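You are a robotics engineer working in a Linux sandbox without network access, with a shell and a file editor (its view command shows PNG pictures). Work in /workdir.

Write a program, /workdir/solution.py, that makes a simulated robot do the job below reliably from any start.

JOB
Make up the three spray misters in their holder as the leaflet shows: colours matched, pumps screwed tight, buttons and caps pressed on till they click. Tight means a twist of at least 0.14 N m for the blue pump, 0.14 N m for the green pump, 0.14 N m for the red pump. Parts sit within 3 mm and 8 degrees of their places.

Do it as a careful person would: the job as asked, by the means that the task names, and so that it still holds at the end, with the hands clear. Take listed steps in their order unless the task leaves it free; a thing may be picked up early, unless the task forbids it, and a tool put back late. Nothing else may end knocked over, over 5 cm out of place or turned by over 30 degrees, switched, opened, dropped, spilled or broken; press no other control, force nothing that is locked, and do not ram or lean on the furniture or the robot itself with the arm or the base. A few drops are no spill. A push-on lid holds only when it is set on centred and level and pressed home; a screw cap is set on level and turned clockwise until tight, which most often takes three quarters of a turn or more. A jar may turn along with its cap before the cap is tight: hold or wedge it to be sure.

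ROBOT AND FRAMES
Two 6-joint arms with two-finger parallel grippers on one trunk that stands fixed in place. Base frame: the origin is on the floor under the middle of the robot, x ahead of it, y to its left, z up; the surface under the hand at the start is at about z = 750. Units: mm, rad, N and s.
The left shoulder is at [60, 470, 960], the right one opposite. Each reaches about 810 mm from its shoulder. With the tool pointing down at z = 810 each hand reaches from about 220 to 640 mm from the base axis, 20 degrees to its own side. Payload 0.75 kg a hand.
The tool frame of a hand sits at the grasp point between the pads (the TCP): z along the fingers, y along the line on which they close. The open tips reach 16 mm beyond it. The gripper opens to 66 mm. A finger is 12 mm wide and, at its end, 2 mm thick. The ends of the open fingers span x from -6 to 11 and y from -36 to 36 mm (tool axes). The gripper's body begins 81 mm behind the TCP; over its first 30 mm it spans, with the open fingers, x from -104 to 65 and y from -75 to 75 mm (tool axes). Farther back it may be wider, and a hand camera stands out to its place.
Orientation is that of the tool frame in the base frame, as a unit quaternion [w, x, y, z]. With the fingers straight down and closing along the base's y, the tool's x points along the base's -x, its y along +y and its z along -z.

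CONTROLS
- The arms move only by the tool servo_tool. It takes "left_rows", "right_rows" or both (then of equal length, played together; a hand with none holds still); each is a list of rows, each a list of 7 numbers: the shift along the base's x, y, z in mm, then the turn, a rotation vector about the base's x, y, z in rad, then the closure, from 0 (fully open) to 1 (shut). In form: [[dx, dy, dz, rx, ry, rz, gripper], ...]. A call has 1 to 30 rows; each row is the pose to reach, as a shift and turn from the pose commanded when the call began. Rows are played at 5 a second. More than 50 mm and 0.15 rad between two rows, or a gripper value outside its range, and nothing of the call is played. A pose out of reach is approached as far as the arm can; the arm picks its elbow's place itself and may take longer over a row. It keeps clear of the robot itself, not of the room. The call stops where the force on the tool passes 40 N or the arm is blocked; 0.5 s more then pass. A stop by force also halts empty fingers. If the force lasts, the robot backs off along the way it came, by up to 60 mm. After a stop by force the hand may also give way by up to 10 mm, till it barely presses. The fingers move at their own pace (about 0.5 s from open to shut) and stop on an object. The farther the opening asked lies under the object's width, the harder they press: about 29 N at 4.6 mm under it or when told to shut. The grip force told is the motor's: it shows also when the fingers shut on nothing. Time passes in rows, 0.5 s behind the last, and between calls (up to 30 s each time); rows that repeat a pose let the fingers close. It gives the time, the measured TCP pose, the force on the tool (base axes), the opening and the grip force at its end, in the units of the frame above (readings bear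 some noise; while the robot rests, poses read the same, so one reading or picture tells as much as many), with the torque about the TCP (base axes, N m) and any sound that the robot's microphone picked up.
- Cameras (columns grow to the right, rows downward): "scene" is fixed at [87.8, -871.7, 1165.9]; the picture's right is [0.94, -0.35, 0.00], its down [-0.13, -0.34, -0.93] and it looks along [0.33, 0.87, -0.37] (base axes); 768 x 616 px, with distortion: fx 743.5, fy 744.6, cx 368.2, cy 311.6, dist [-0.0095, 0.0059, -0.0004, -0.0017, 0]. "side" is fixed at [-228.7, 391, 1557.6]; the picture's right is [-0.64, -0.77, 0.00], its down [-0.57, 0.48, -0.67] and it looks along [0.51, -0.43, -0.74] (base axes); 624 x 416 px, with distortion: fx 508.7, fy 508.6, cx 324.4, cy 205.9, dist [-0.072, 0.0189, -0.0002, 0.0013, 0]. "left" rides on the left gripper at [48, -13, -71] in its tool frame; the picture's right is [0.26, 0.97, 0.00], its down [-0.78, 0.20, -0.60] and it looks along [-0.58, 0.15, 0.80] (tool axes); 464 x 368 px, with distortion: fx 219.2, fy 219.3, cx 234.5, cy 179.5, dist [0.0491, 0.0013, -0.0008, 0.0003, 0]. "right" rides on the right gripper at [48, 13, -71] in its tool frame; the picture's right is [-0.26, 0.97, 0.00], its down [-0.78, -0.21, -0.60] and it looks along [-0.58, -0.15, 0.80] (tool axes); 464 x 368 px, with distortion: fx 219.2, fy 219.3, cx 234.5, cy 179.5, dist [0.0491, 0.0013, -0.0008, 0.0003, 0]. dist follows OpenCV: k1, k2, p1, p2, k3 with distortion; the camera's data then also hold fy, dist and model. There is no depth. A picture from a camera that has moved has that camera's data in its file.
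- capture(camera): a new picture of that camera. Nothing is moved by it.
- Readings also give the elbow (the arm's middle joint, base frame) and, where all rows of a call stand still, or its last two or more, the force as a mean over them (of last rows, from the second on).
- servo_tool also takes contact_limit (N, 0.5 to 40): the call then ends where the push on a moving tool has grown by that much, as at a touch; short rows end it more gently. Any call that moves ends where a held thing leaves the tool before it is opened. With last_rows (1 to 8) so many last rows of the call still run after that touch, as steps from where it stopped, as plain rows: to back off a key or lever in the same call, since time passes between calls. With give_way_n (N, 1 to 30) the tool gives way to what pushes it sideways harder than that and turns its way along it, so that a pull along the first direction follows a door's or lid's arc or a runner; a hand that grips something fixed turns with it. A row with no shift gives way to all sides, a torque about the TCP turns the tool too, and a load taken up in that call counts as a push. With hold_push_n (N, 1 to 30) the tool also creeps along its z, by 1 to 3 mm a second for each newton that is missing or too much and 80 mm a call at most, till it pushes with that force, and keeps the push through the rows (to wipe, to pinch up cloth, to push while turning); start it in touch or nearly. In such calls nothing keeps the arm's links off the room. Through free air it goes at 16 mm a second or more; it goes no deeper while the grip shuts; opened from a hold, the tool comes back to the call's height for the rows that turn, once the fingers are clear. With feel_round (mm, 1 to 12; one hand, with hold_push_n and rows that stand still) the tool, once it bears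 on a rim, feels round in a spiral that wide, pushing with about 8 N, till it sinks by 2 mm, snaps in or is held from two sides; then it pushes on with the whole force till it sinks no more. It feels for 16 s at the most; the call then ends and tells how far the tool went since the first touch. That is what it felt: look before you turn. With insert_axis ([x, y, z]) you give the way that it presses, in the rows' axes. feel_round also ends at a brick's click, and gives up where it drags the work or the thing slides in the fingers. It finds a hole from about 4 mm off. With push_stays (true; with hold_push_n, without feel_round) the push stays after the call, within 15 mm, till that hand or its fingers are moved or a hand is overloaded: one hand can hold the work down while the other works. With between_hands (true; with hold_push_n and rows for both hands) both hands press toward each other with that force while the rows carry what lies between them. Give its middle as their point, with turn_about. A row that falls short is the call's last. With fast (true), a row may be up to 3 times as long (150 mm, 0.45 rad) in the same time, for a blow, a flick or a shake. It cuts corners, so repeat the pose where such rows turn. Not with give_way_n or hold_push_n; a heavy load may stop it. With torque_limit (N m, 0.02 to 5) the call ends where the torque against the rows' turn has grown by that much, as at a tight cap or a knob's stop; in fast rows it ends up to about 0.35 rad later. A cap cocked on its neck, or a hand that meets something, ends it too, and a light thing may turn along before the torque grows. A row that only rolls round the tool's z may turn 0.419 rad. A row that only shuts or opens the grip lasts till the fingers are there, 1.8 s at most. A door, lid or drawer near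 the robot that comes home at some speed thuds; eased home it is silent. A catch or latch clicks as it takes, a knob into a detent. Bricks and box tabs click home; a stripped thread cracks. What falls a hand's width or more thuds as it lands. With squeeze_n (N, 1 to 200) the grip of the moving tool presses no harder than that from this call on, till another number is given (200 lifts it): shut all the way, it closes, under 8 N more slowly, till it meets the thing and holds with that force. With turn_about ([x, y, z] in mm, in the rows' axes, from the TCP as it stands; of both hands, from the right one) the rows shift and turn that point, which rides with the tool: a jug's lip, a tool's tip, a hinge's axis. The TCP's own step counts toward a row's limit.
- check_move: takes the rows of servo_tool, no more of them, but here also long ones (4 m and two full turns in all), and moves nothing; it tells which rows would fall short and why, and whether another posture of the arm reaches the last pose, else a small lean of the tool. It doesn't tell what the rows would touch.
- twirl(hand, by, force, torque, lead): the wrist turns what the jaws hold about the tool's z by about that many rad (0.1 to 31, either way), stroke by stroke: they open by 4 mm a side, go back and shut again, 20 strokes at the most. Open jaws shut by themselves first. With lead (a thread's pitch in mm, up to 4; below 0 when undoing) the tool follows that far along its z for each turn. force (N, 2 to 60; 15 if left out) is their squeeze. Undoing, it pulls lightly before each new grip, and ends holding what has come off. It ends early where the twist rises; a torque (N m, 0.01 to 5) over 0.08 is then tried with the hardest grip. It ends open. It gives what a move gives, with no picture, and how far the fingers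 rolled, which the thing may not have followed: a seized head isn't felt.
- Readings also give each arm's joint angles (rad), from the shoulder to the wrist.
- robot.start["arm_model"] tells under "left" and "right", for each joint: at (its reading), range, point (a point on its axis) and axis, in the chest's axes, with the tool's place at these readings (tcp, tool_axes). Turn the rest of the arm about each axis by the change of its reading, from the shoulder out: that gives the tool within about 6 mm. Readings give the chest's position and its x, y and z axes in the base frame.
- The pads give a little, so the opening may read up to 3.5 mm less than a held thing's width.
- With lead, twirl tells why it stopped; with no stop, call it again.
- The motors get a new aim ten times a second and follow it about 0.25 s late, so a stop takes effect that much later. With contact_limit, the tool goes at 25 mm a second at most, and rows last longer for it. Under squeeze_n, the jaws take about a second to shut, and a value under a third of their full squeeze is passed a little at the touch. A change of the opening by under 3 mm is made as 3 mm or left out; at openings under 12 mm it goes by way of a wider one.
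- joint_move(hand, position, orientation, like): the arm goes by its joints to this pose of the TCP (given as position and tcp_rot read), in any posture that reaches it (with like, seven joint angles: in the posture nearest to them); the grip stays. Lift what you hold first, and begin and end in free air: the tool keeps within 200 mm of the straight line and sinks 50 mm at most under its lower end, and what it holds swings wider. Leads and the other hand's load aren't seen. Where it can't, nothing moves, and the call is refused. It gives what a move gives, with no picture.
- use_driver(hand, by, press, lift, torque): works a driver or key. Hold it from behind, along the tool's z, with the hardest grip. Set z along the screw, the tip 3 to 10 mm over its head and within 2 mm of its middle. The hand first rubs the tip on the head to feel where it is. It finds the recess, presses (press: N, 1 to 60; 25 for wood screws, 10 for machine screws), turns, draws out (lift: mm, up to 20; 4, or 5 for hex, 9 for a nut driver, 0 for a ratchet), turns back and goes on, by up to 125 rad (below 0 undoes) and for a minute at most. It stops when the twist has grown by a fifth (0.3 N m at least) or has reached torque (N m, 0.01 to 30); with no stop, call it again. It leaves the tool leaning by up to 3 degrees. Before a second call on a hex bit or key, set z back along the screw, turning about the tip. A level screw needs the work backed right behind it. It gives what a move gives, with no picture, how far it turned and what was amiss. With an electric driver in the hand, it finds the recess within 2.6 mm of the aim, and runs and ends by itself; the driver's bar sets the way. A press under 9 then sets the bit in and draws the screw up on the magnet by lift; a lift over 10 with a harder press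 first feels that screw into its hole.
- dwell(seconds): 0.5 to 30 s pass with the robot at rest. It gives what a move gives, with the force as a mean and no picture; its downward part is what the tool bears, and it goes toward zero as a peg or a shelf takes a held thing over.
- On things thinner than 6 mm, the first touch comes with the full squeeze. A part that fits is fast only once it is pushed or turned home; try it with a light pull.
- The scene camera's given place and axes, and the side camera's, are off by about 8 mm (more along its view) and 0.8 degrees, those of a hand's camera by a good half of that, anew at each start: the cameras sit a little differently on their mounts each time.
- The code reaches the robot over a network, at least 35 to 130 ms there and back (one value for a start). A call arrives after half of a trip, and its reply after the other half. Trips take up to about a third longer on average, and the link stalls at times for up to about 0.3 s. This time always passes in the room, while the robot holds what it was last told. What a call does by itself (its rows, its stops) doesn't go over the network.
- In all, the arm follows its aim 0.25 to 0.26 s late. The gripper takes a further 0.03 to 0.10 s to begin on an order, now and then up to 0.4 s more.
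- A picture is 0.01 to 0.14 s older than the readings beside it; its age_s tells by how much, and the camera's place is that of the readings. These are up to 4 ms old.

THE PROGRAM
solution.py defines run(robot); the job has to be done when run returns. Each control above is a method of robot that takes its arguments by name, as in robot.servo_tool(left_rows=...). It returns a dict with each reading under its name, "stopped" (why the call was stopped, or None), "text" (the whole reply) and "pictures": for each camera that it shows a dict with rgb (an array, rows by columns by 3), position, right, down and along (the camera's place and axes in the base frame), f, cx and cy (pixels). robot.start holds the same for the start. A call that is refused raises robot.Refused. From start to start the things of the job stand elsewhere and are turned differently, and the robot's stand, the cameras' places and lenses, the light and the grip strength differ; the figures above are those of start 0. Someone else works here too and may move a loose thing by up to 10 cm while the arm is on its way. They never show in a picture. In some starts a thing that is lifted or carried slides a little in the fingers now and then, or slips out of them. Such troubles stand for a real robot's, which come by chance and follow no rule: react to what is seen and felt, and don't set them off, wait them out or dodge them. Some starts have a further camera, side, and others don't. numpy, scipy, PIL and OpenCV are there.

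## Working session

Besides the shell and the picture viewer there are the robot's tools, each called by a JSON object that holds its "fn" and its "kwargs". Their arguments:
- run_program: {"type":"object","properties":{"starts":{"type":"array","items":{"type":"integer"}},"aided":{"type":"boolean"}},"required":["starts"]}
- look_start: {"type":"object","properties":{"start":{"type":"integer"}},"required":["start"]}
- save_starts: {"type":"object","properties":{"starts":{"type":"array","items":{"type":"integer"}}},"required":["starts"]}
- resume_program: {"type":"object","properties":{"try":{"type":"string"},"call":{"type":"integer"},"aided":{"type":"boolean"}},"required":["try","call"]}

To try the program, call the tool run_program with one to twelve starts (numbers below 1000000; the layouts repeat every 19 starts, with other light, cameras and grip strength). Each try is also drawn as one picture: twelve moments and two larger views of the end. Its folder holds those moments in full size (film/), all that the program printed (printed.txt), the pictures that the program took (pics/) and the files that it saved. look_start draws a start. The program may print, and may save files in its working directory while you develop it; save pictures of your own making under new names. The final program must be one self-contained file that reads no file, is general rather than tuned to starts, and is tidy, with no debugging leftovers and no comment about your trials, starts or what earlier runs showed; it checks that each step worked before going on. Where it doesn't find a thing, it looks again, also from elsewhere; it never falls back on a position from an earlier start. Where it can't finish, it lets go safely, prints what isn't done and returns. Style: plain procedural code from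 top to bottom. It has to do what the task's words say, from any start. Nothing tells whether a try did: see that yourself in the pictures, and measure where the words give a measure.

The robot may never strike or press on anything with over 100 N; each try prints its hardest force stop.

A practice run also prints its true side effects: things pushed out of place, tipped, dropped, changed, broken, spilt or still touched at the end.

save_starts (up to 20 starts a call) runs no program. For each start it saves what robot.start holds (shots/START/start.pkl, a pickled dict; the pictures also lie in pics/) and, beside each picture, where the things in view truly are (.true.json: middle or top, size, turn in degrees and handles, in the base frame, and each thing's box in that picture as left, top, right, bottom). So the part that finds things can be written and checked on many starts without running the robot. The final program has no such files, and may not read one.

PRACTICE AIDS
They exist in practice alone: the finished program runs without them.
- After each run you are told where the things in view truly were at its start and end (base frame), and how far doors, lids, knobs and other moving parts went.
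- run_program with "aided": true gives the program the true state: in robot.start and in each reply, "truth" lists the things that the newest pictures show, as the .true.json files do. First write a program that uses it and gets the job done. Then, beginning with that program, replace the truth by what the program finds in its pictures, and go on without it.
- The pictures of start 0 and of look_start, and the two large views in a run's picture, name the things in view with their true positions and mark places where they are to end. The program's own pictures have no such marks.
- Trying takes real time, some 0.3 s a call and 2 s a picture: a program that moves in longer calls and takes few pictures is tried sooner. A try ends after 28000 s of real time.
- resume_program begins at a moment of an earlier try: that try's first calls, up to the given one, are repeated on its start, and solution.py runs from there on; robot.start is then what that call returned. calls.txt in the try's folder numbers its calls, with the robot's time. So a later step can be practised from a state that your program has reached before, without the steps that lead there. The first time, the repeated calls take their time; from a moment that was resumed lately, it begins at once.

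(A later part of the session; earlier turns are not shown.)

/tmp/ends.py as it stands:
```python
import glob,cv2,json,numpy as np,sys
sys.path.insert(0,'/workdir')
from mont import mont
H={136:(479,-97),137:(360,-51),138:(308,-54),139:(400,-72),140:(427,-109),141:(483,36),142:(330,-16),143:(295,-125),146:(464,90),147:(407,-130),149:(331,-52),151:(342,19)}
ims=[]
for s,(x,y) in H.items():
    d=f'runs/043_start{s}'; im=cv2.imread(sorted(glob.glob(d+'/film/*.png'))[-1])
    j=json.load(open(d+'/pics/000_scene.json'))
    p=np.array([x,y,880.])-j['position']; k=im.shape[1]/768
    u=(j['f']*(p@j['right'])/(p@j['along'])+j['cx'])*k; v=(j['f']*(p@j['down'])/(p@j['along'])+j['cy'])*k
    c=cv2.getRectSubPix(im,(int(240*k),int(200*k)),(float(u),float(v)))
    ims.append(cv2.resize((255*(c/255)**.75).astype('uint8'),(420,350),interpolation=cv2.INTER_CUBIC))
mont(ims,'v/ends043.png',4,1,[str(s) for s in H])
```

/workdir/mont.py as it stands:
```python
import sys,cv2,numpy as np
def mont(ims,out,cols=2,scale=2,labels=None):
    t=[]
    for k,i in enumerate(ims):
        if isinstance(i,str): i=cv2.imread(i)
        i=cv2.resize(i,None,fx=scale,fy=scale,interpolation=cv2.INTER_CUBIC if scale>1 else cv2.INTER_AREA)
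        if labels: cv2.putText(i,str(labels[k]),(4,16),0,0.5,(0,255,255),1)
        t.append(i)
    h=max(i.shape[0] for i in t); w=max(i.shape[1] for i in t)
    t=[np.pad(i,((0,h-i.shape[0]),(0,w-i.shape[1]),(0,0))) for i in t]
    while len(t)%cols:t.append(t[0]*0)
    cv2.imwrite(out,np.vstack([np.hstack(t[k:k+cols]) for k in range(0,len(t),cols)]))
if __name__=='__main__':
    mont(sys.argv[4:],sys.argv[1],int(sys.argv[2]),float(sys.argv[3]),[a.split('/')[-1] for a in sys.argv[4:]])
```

View /workdir/v/m.png

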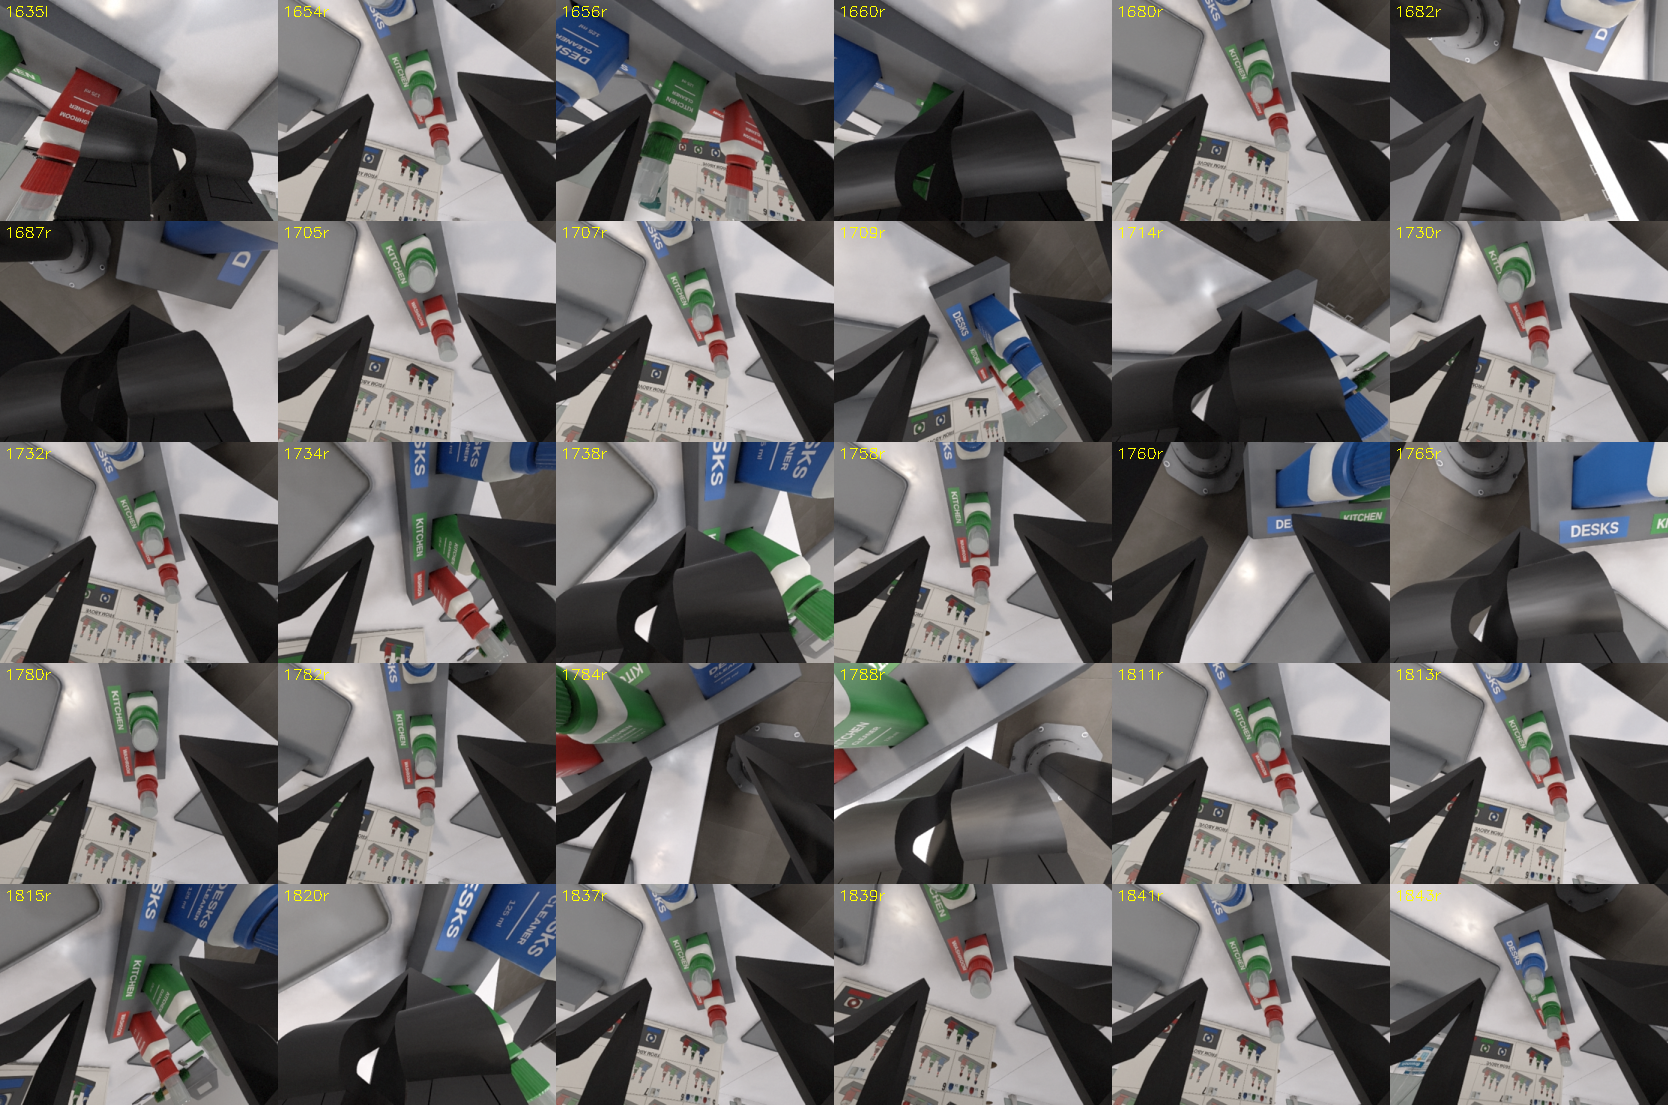

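View /workdir/runs/044_start155/film.png

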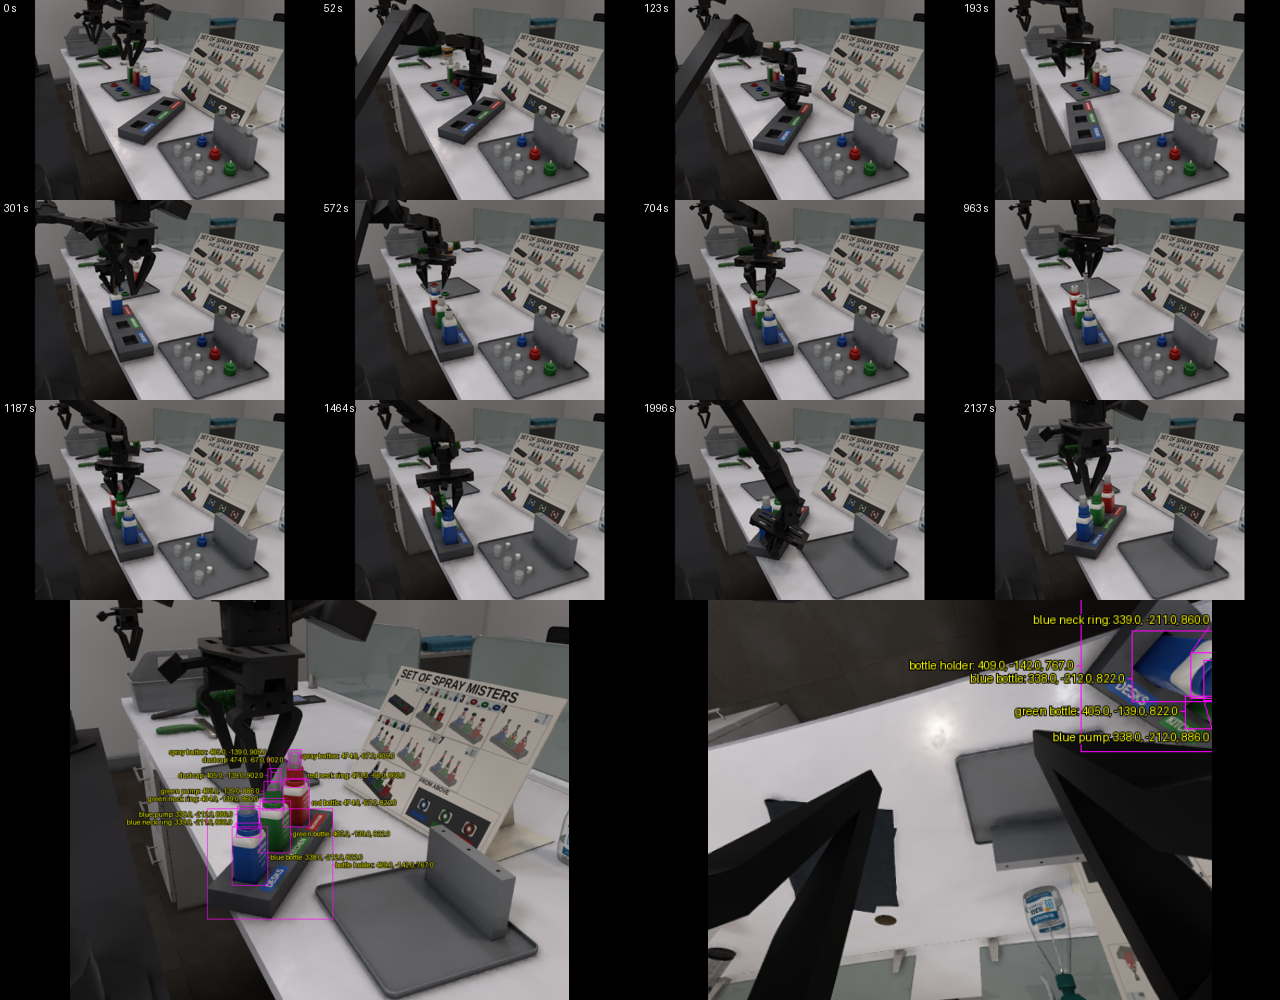

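```bash
cd /workdir; sed -i 's/^H=.*/H={152:(334,-25),153:(419,9),154:(399,-40),155:(409,-142),156:(361,-49),158:(390,-64),160:(480,35),163:(357,-67),164:(456,-32),165:(457,79),167:(392,87),169:(365,22)}/; s/043/044/g' /tmp/ends.py; python /tmp/ends.py
python - <<'EOF'
import numpy as np,glob,cv2,json,os,sys
sys.path.insert(0,'/workdir')
from mont import mont
D={152:[(334,-25,-71),(334,-25,-71),(306,71,-72),(339,-23,-72),(372,-118,-71)],
153:[(434,24,102),(419,9,103),(437,-89,-77),(414,8,-77),(391,104,-77)],
154:[(419,-28,124),(399,-40,133),(464,-117,-48),(396,-43,132),(328,30,-49)],
155:[(486,-103,35),(409,-142,47),(338,-212,-133),(405,-139,-133),(474,-67,-134)],
156:[(382,-30,150),(361,-49,139),(434,-118,-41),(358,-53,138),(283,12,-42)],
158:[(396,-73,-102),(390,-64,-96),(404,35,-96),(394,-64,-96),(385,-164,-96)],
160:[(489,45,-8),(480,35,-19),(388,72,-19),(481,39,-20),(575,7,-19)],
163:[(369,-67,-96),(357,-67,-91),(362,34,-90),(361,-67,-92),(360,-166,-92)],
164:[(457,-7,72),(456,-32,80),(433,-129,-100),(450,-31,-100),(467,67,-100)],
165:[(474,96,-105),(457,79,-99),(477,177,-99),(461,78,-99),(446,-19,-99)],
167:[(407,94,131),(392,87,136),(459,14,-44),(388,83,135),(316,152,-44)],
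169:[(379,28,-100),(365,22,-105),(395,116,-105),(369,20,-105),(344,-76,-106)]}
for s,r in D.items():
    r=np.array(r,float);a=np.radians(r[1,2]);R=np.array([[np.cos(a),-np.sin(a)],[np.sin(a),np.cos(a)]])
    off=[np.linalg.norm(r[1,:2]+R@[x,5]-b[:2]) for x,b in zip((-100,0,100),r[2:])]
    print(s,'holder off',round(np.linalg.norm((r[1]-r[0])[:2])),'mm',abs(r[1,2]-r[0,2]),'deg; bottles off pocket',np.round(off,1),'turn',np.abs((r[2:,2]-r[1,2]+90)%180-90))
fs=sorted((f for f in glob.glob('runs/044_start158/pics/*_right.png') if not os.path.basename(f).startswith('000')),key=lambda f:int(os.path.basename(f).split('_')[0]))
print(' '.join(f"{os.path.basename(f).split('_')[0]}:{np.round(json.load(open(f[:-4]+'.json'))['position']).astype(int).tolist()}".replace(' ','') for f in fs if 560<int(os.path.basename(f).split('_')[0])<900))
EOF
cmp solution.py final_v10.py && cmp solution.py runs/044_start169/solution.py && echo same
```

```text
152 holder off 0 mm 0.0 deg; bottles off pocket [0.2 0.5 0.7] turn [1. 1. 0.]
153 holder off 21 mm 1.0 deg; bottles off pocket [0.7 0.2 1.5] turn [0. 0. 0.]
154 holder off 23 mm 9.0 deg; bottles off pocket [0.6 0.8 0.9] turn [1. 1. 2.]
155 holder off 86 mm 12.0 deg; bottles off pocket [0.9 0.5 1.6] turn [0. 0. 1.]
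156 holder off 28 mm 11.0 deg; bottles off pocket [0.9 0.4 1.1] turn [0. 1. 1.]
158 holder off 11 mm 6.0 deg; bottles off pocket [1.4 1.1 0.5] turn [0. 0. 0.]
160 holder off 13 mm 11.0 deg; bottles off pocket [1.  1.  1.2] turn [0. 1. 0.]
163 holder off 12 mm 5.0 deg; bottles off pocket [2.1 1.  1.1] turn [1. 1. 1.]
164 holder off 25 mm 8.0 deg; bottles off pocket [0.9 1.1 1.5] turn [0. 0. 0.]
165 holder off 24 mm 6.0 deg; bottles off pocket [0.6 1.  1.6] turn [0. 0. 0.]
167 holder off 17 mm 5.0 deg; bottles off pocket [1.5 0.7 1.1] turn [0. 1. 0.]
169 holder off 15 mm 5.0 deg; bottles off pocket [1.5 1.1 0.1] turn [0. 0. 1.]
563:[416,-377,945] 579:[418,-377,1044] 581:[310,-15,1075] 582:[310,-15,1075] 586:[313,-18,1068] 589:[311,-18,1064] 612:[309,-23,985] 614:[435,-428,1003] 619:[432,-426,979] 624:[431,-426,960] 640:[434,-426,1059] 642:[318,-105,1089] 643:[318,-105,1089] 646:[319,-105,1080] 649:[319,-105,1078] 671:[320,-109,1003] 673:[430,-480,1005] 677:[428,-479,980] 683:[427,-478,959] 699:[428,-479,1059] 701:[304,-191,1094] 703:[304,-193,1088] 707:[304,-193,1081] 711:[304,-194,1078] 732:[306,-196,1003] 734:[369,-347,887] 738:[370,-349,862] 743:[372,-348,846] 750:[371,-349,840] 752:[370,-350,864] 754:[322,-17,993] 756:[322,-18,985] 758:[322,-20,975] 765:[322,-19,970] 780:[320,-22,981] 862:[370,-480,893] 866:[370,-484,868] 871:[370,-482,853] 877:[370,-483,847] 879:[368,-482,872] 881:[318,-104,999] 884:[318,-107,982] 889:[318,-106,978]
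same
```

View /workdir/v/ends044.png

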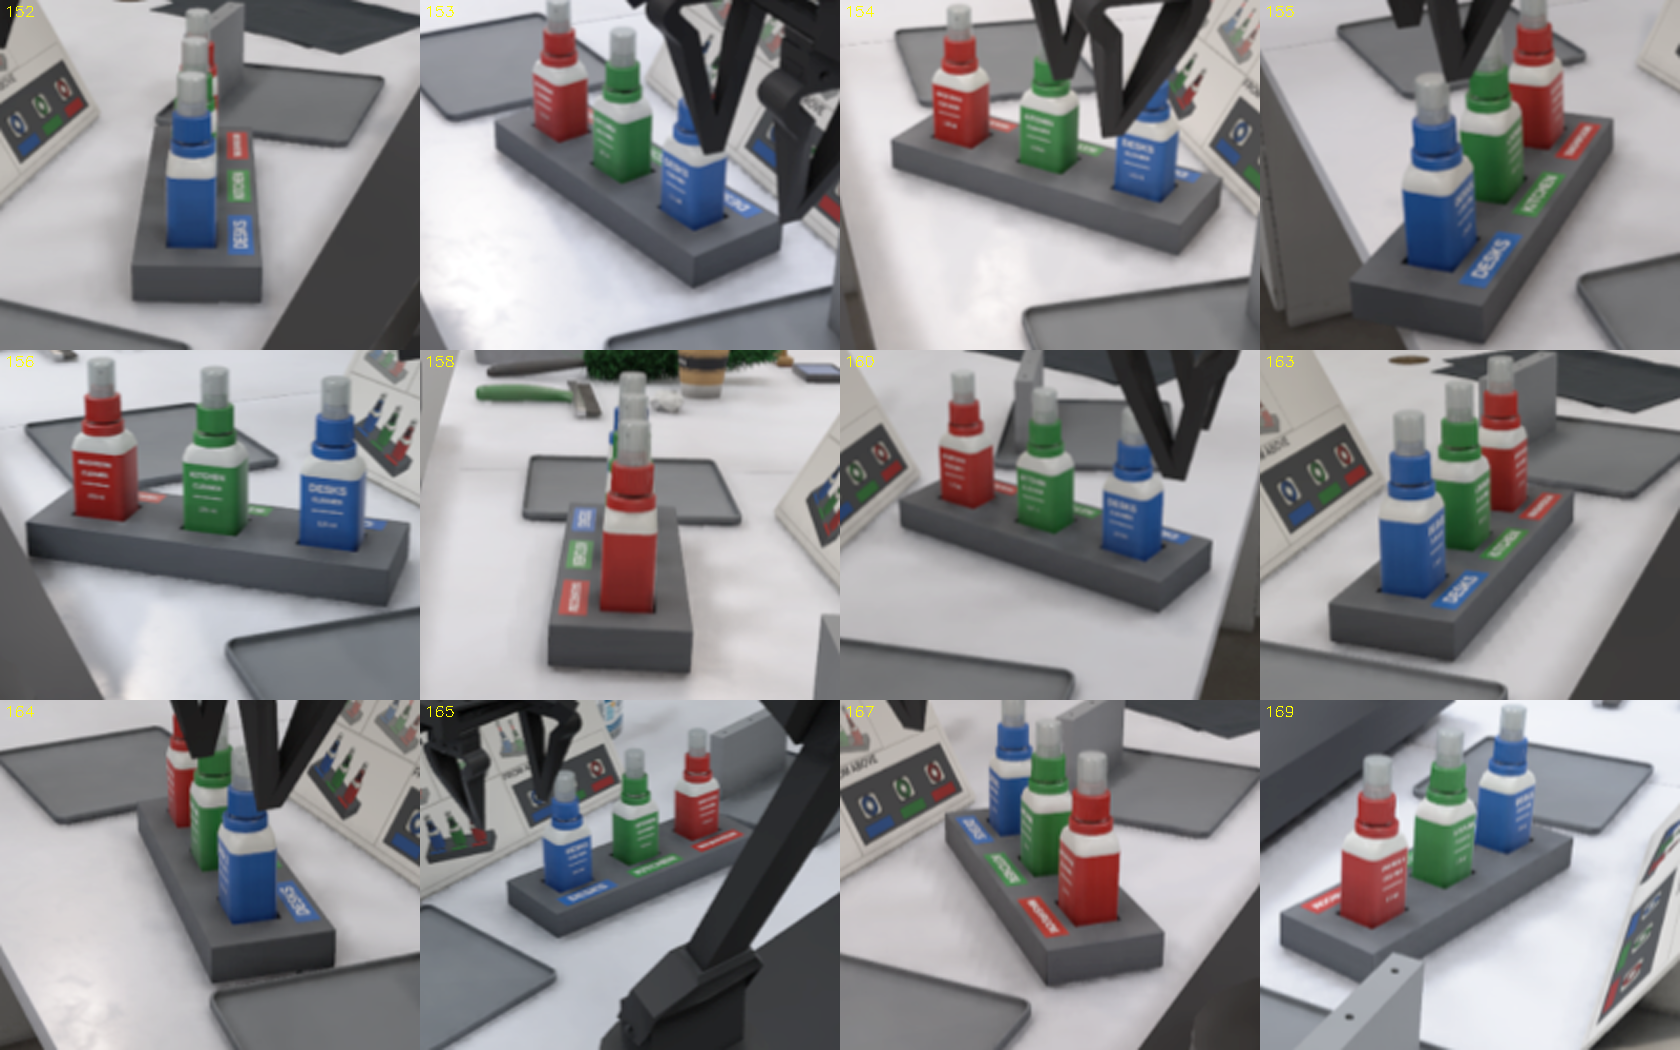

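View /workdir/runs/044_start158/film.png

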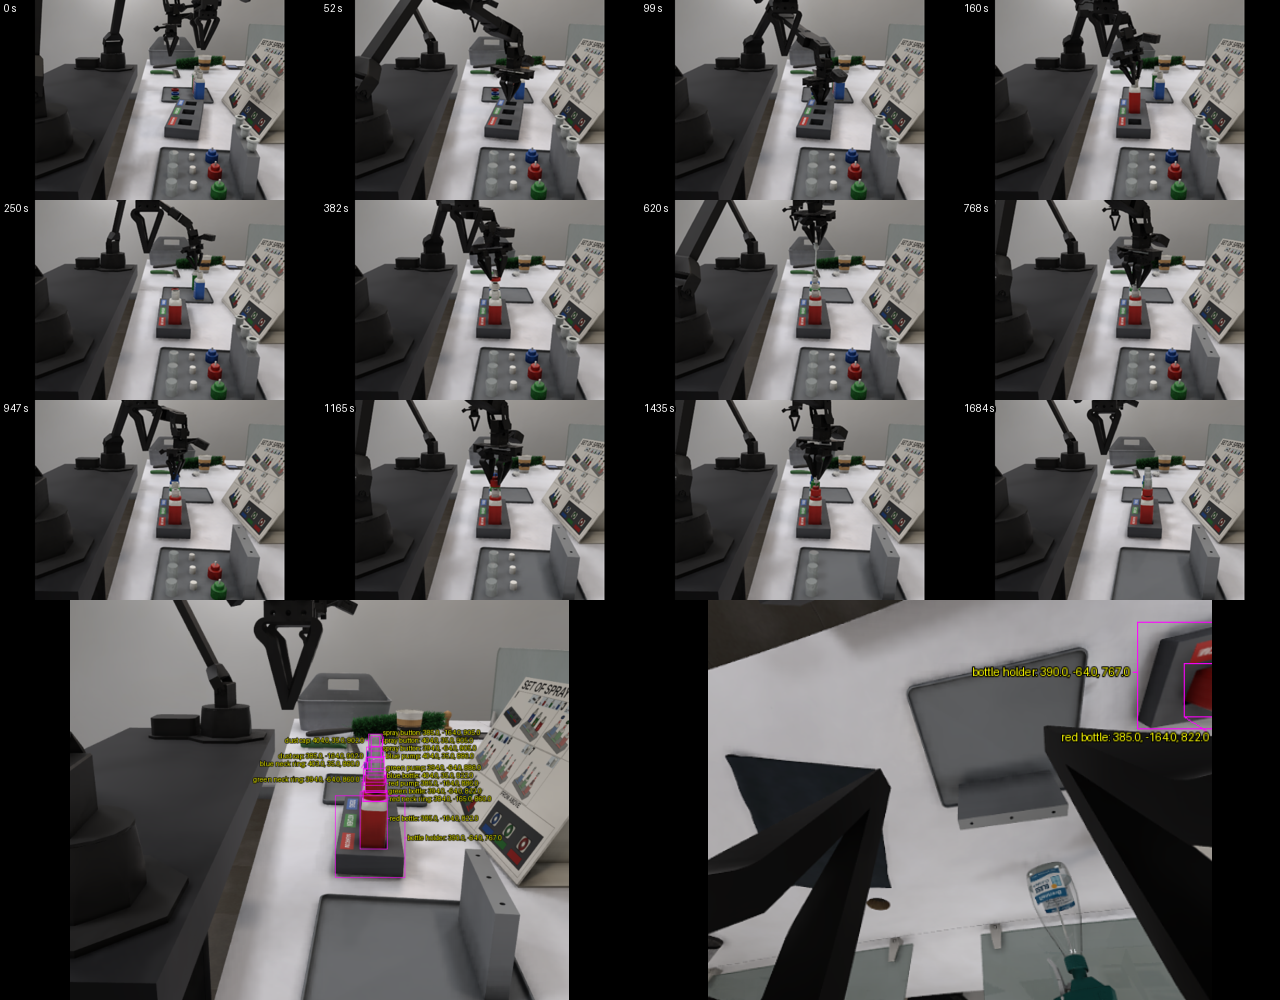

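```bash
cd /workdir; python - <<'EOF'
import glob,cv2,os,sys
sys.path.insert(0,'/workdir')
from mont import mont
L=[f'runs/044_start158/pics/{n}_right.png' for n in (612,671,732)]
for s,k in (158,2),(153,3),(154,3),(164,4):
    L+=sorted((f for f in glob.glob(f'runs/044_start{s}/pics/*.png') if not os.path.basename(f).startswith('000')),key=lambda f:int(os.path.basename(f).split('_')[0]))[-k:]
mont([cv2.resize((255*(cv2.imread(f)/255)**.75).astype('uint8'),None,fx=.72,fy=.72,interpolation=cv2.INTER_AREA) for f in L],'v/m.png',5,1,[f[14:17]+' '+os.path.basename(f)[:-4] for f in L])
EOF
grep -h . runs/04[34]_start*/printed.txt | sort | uniq -c
```

```text
      1 Not done: the holder is not back where it stood.
     24 The three misters are made up.
      1 blue cap: the arm has fallen short
      1 blue ring: it has been moved
      1 green cap: it is not where it was
      1 green ring: it has been moved
      2 red ring: it is not where it was
```

View /workdir/v/m.png

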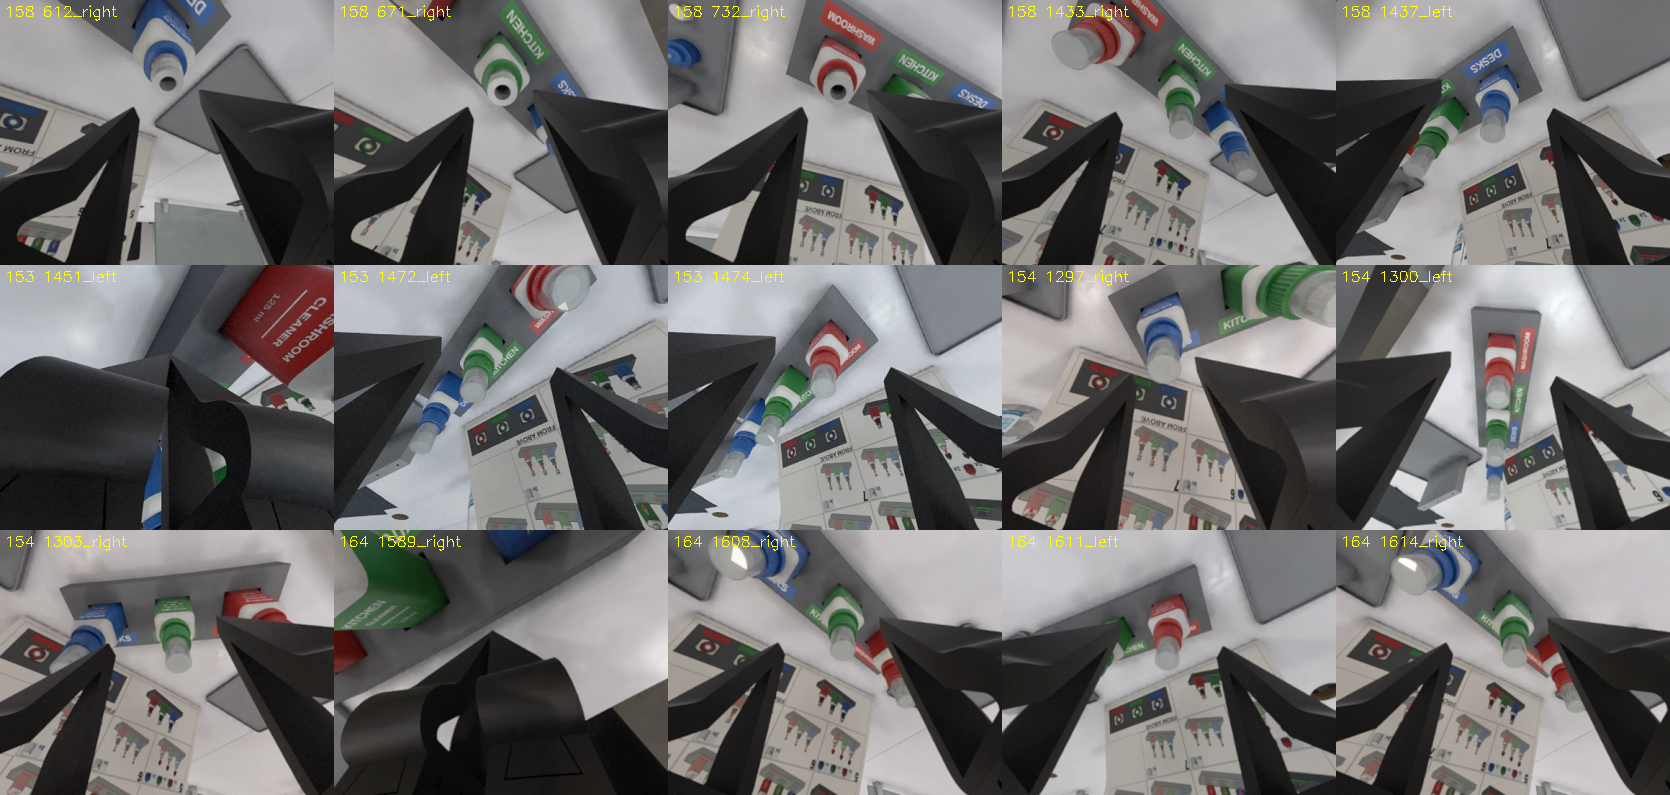

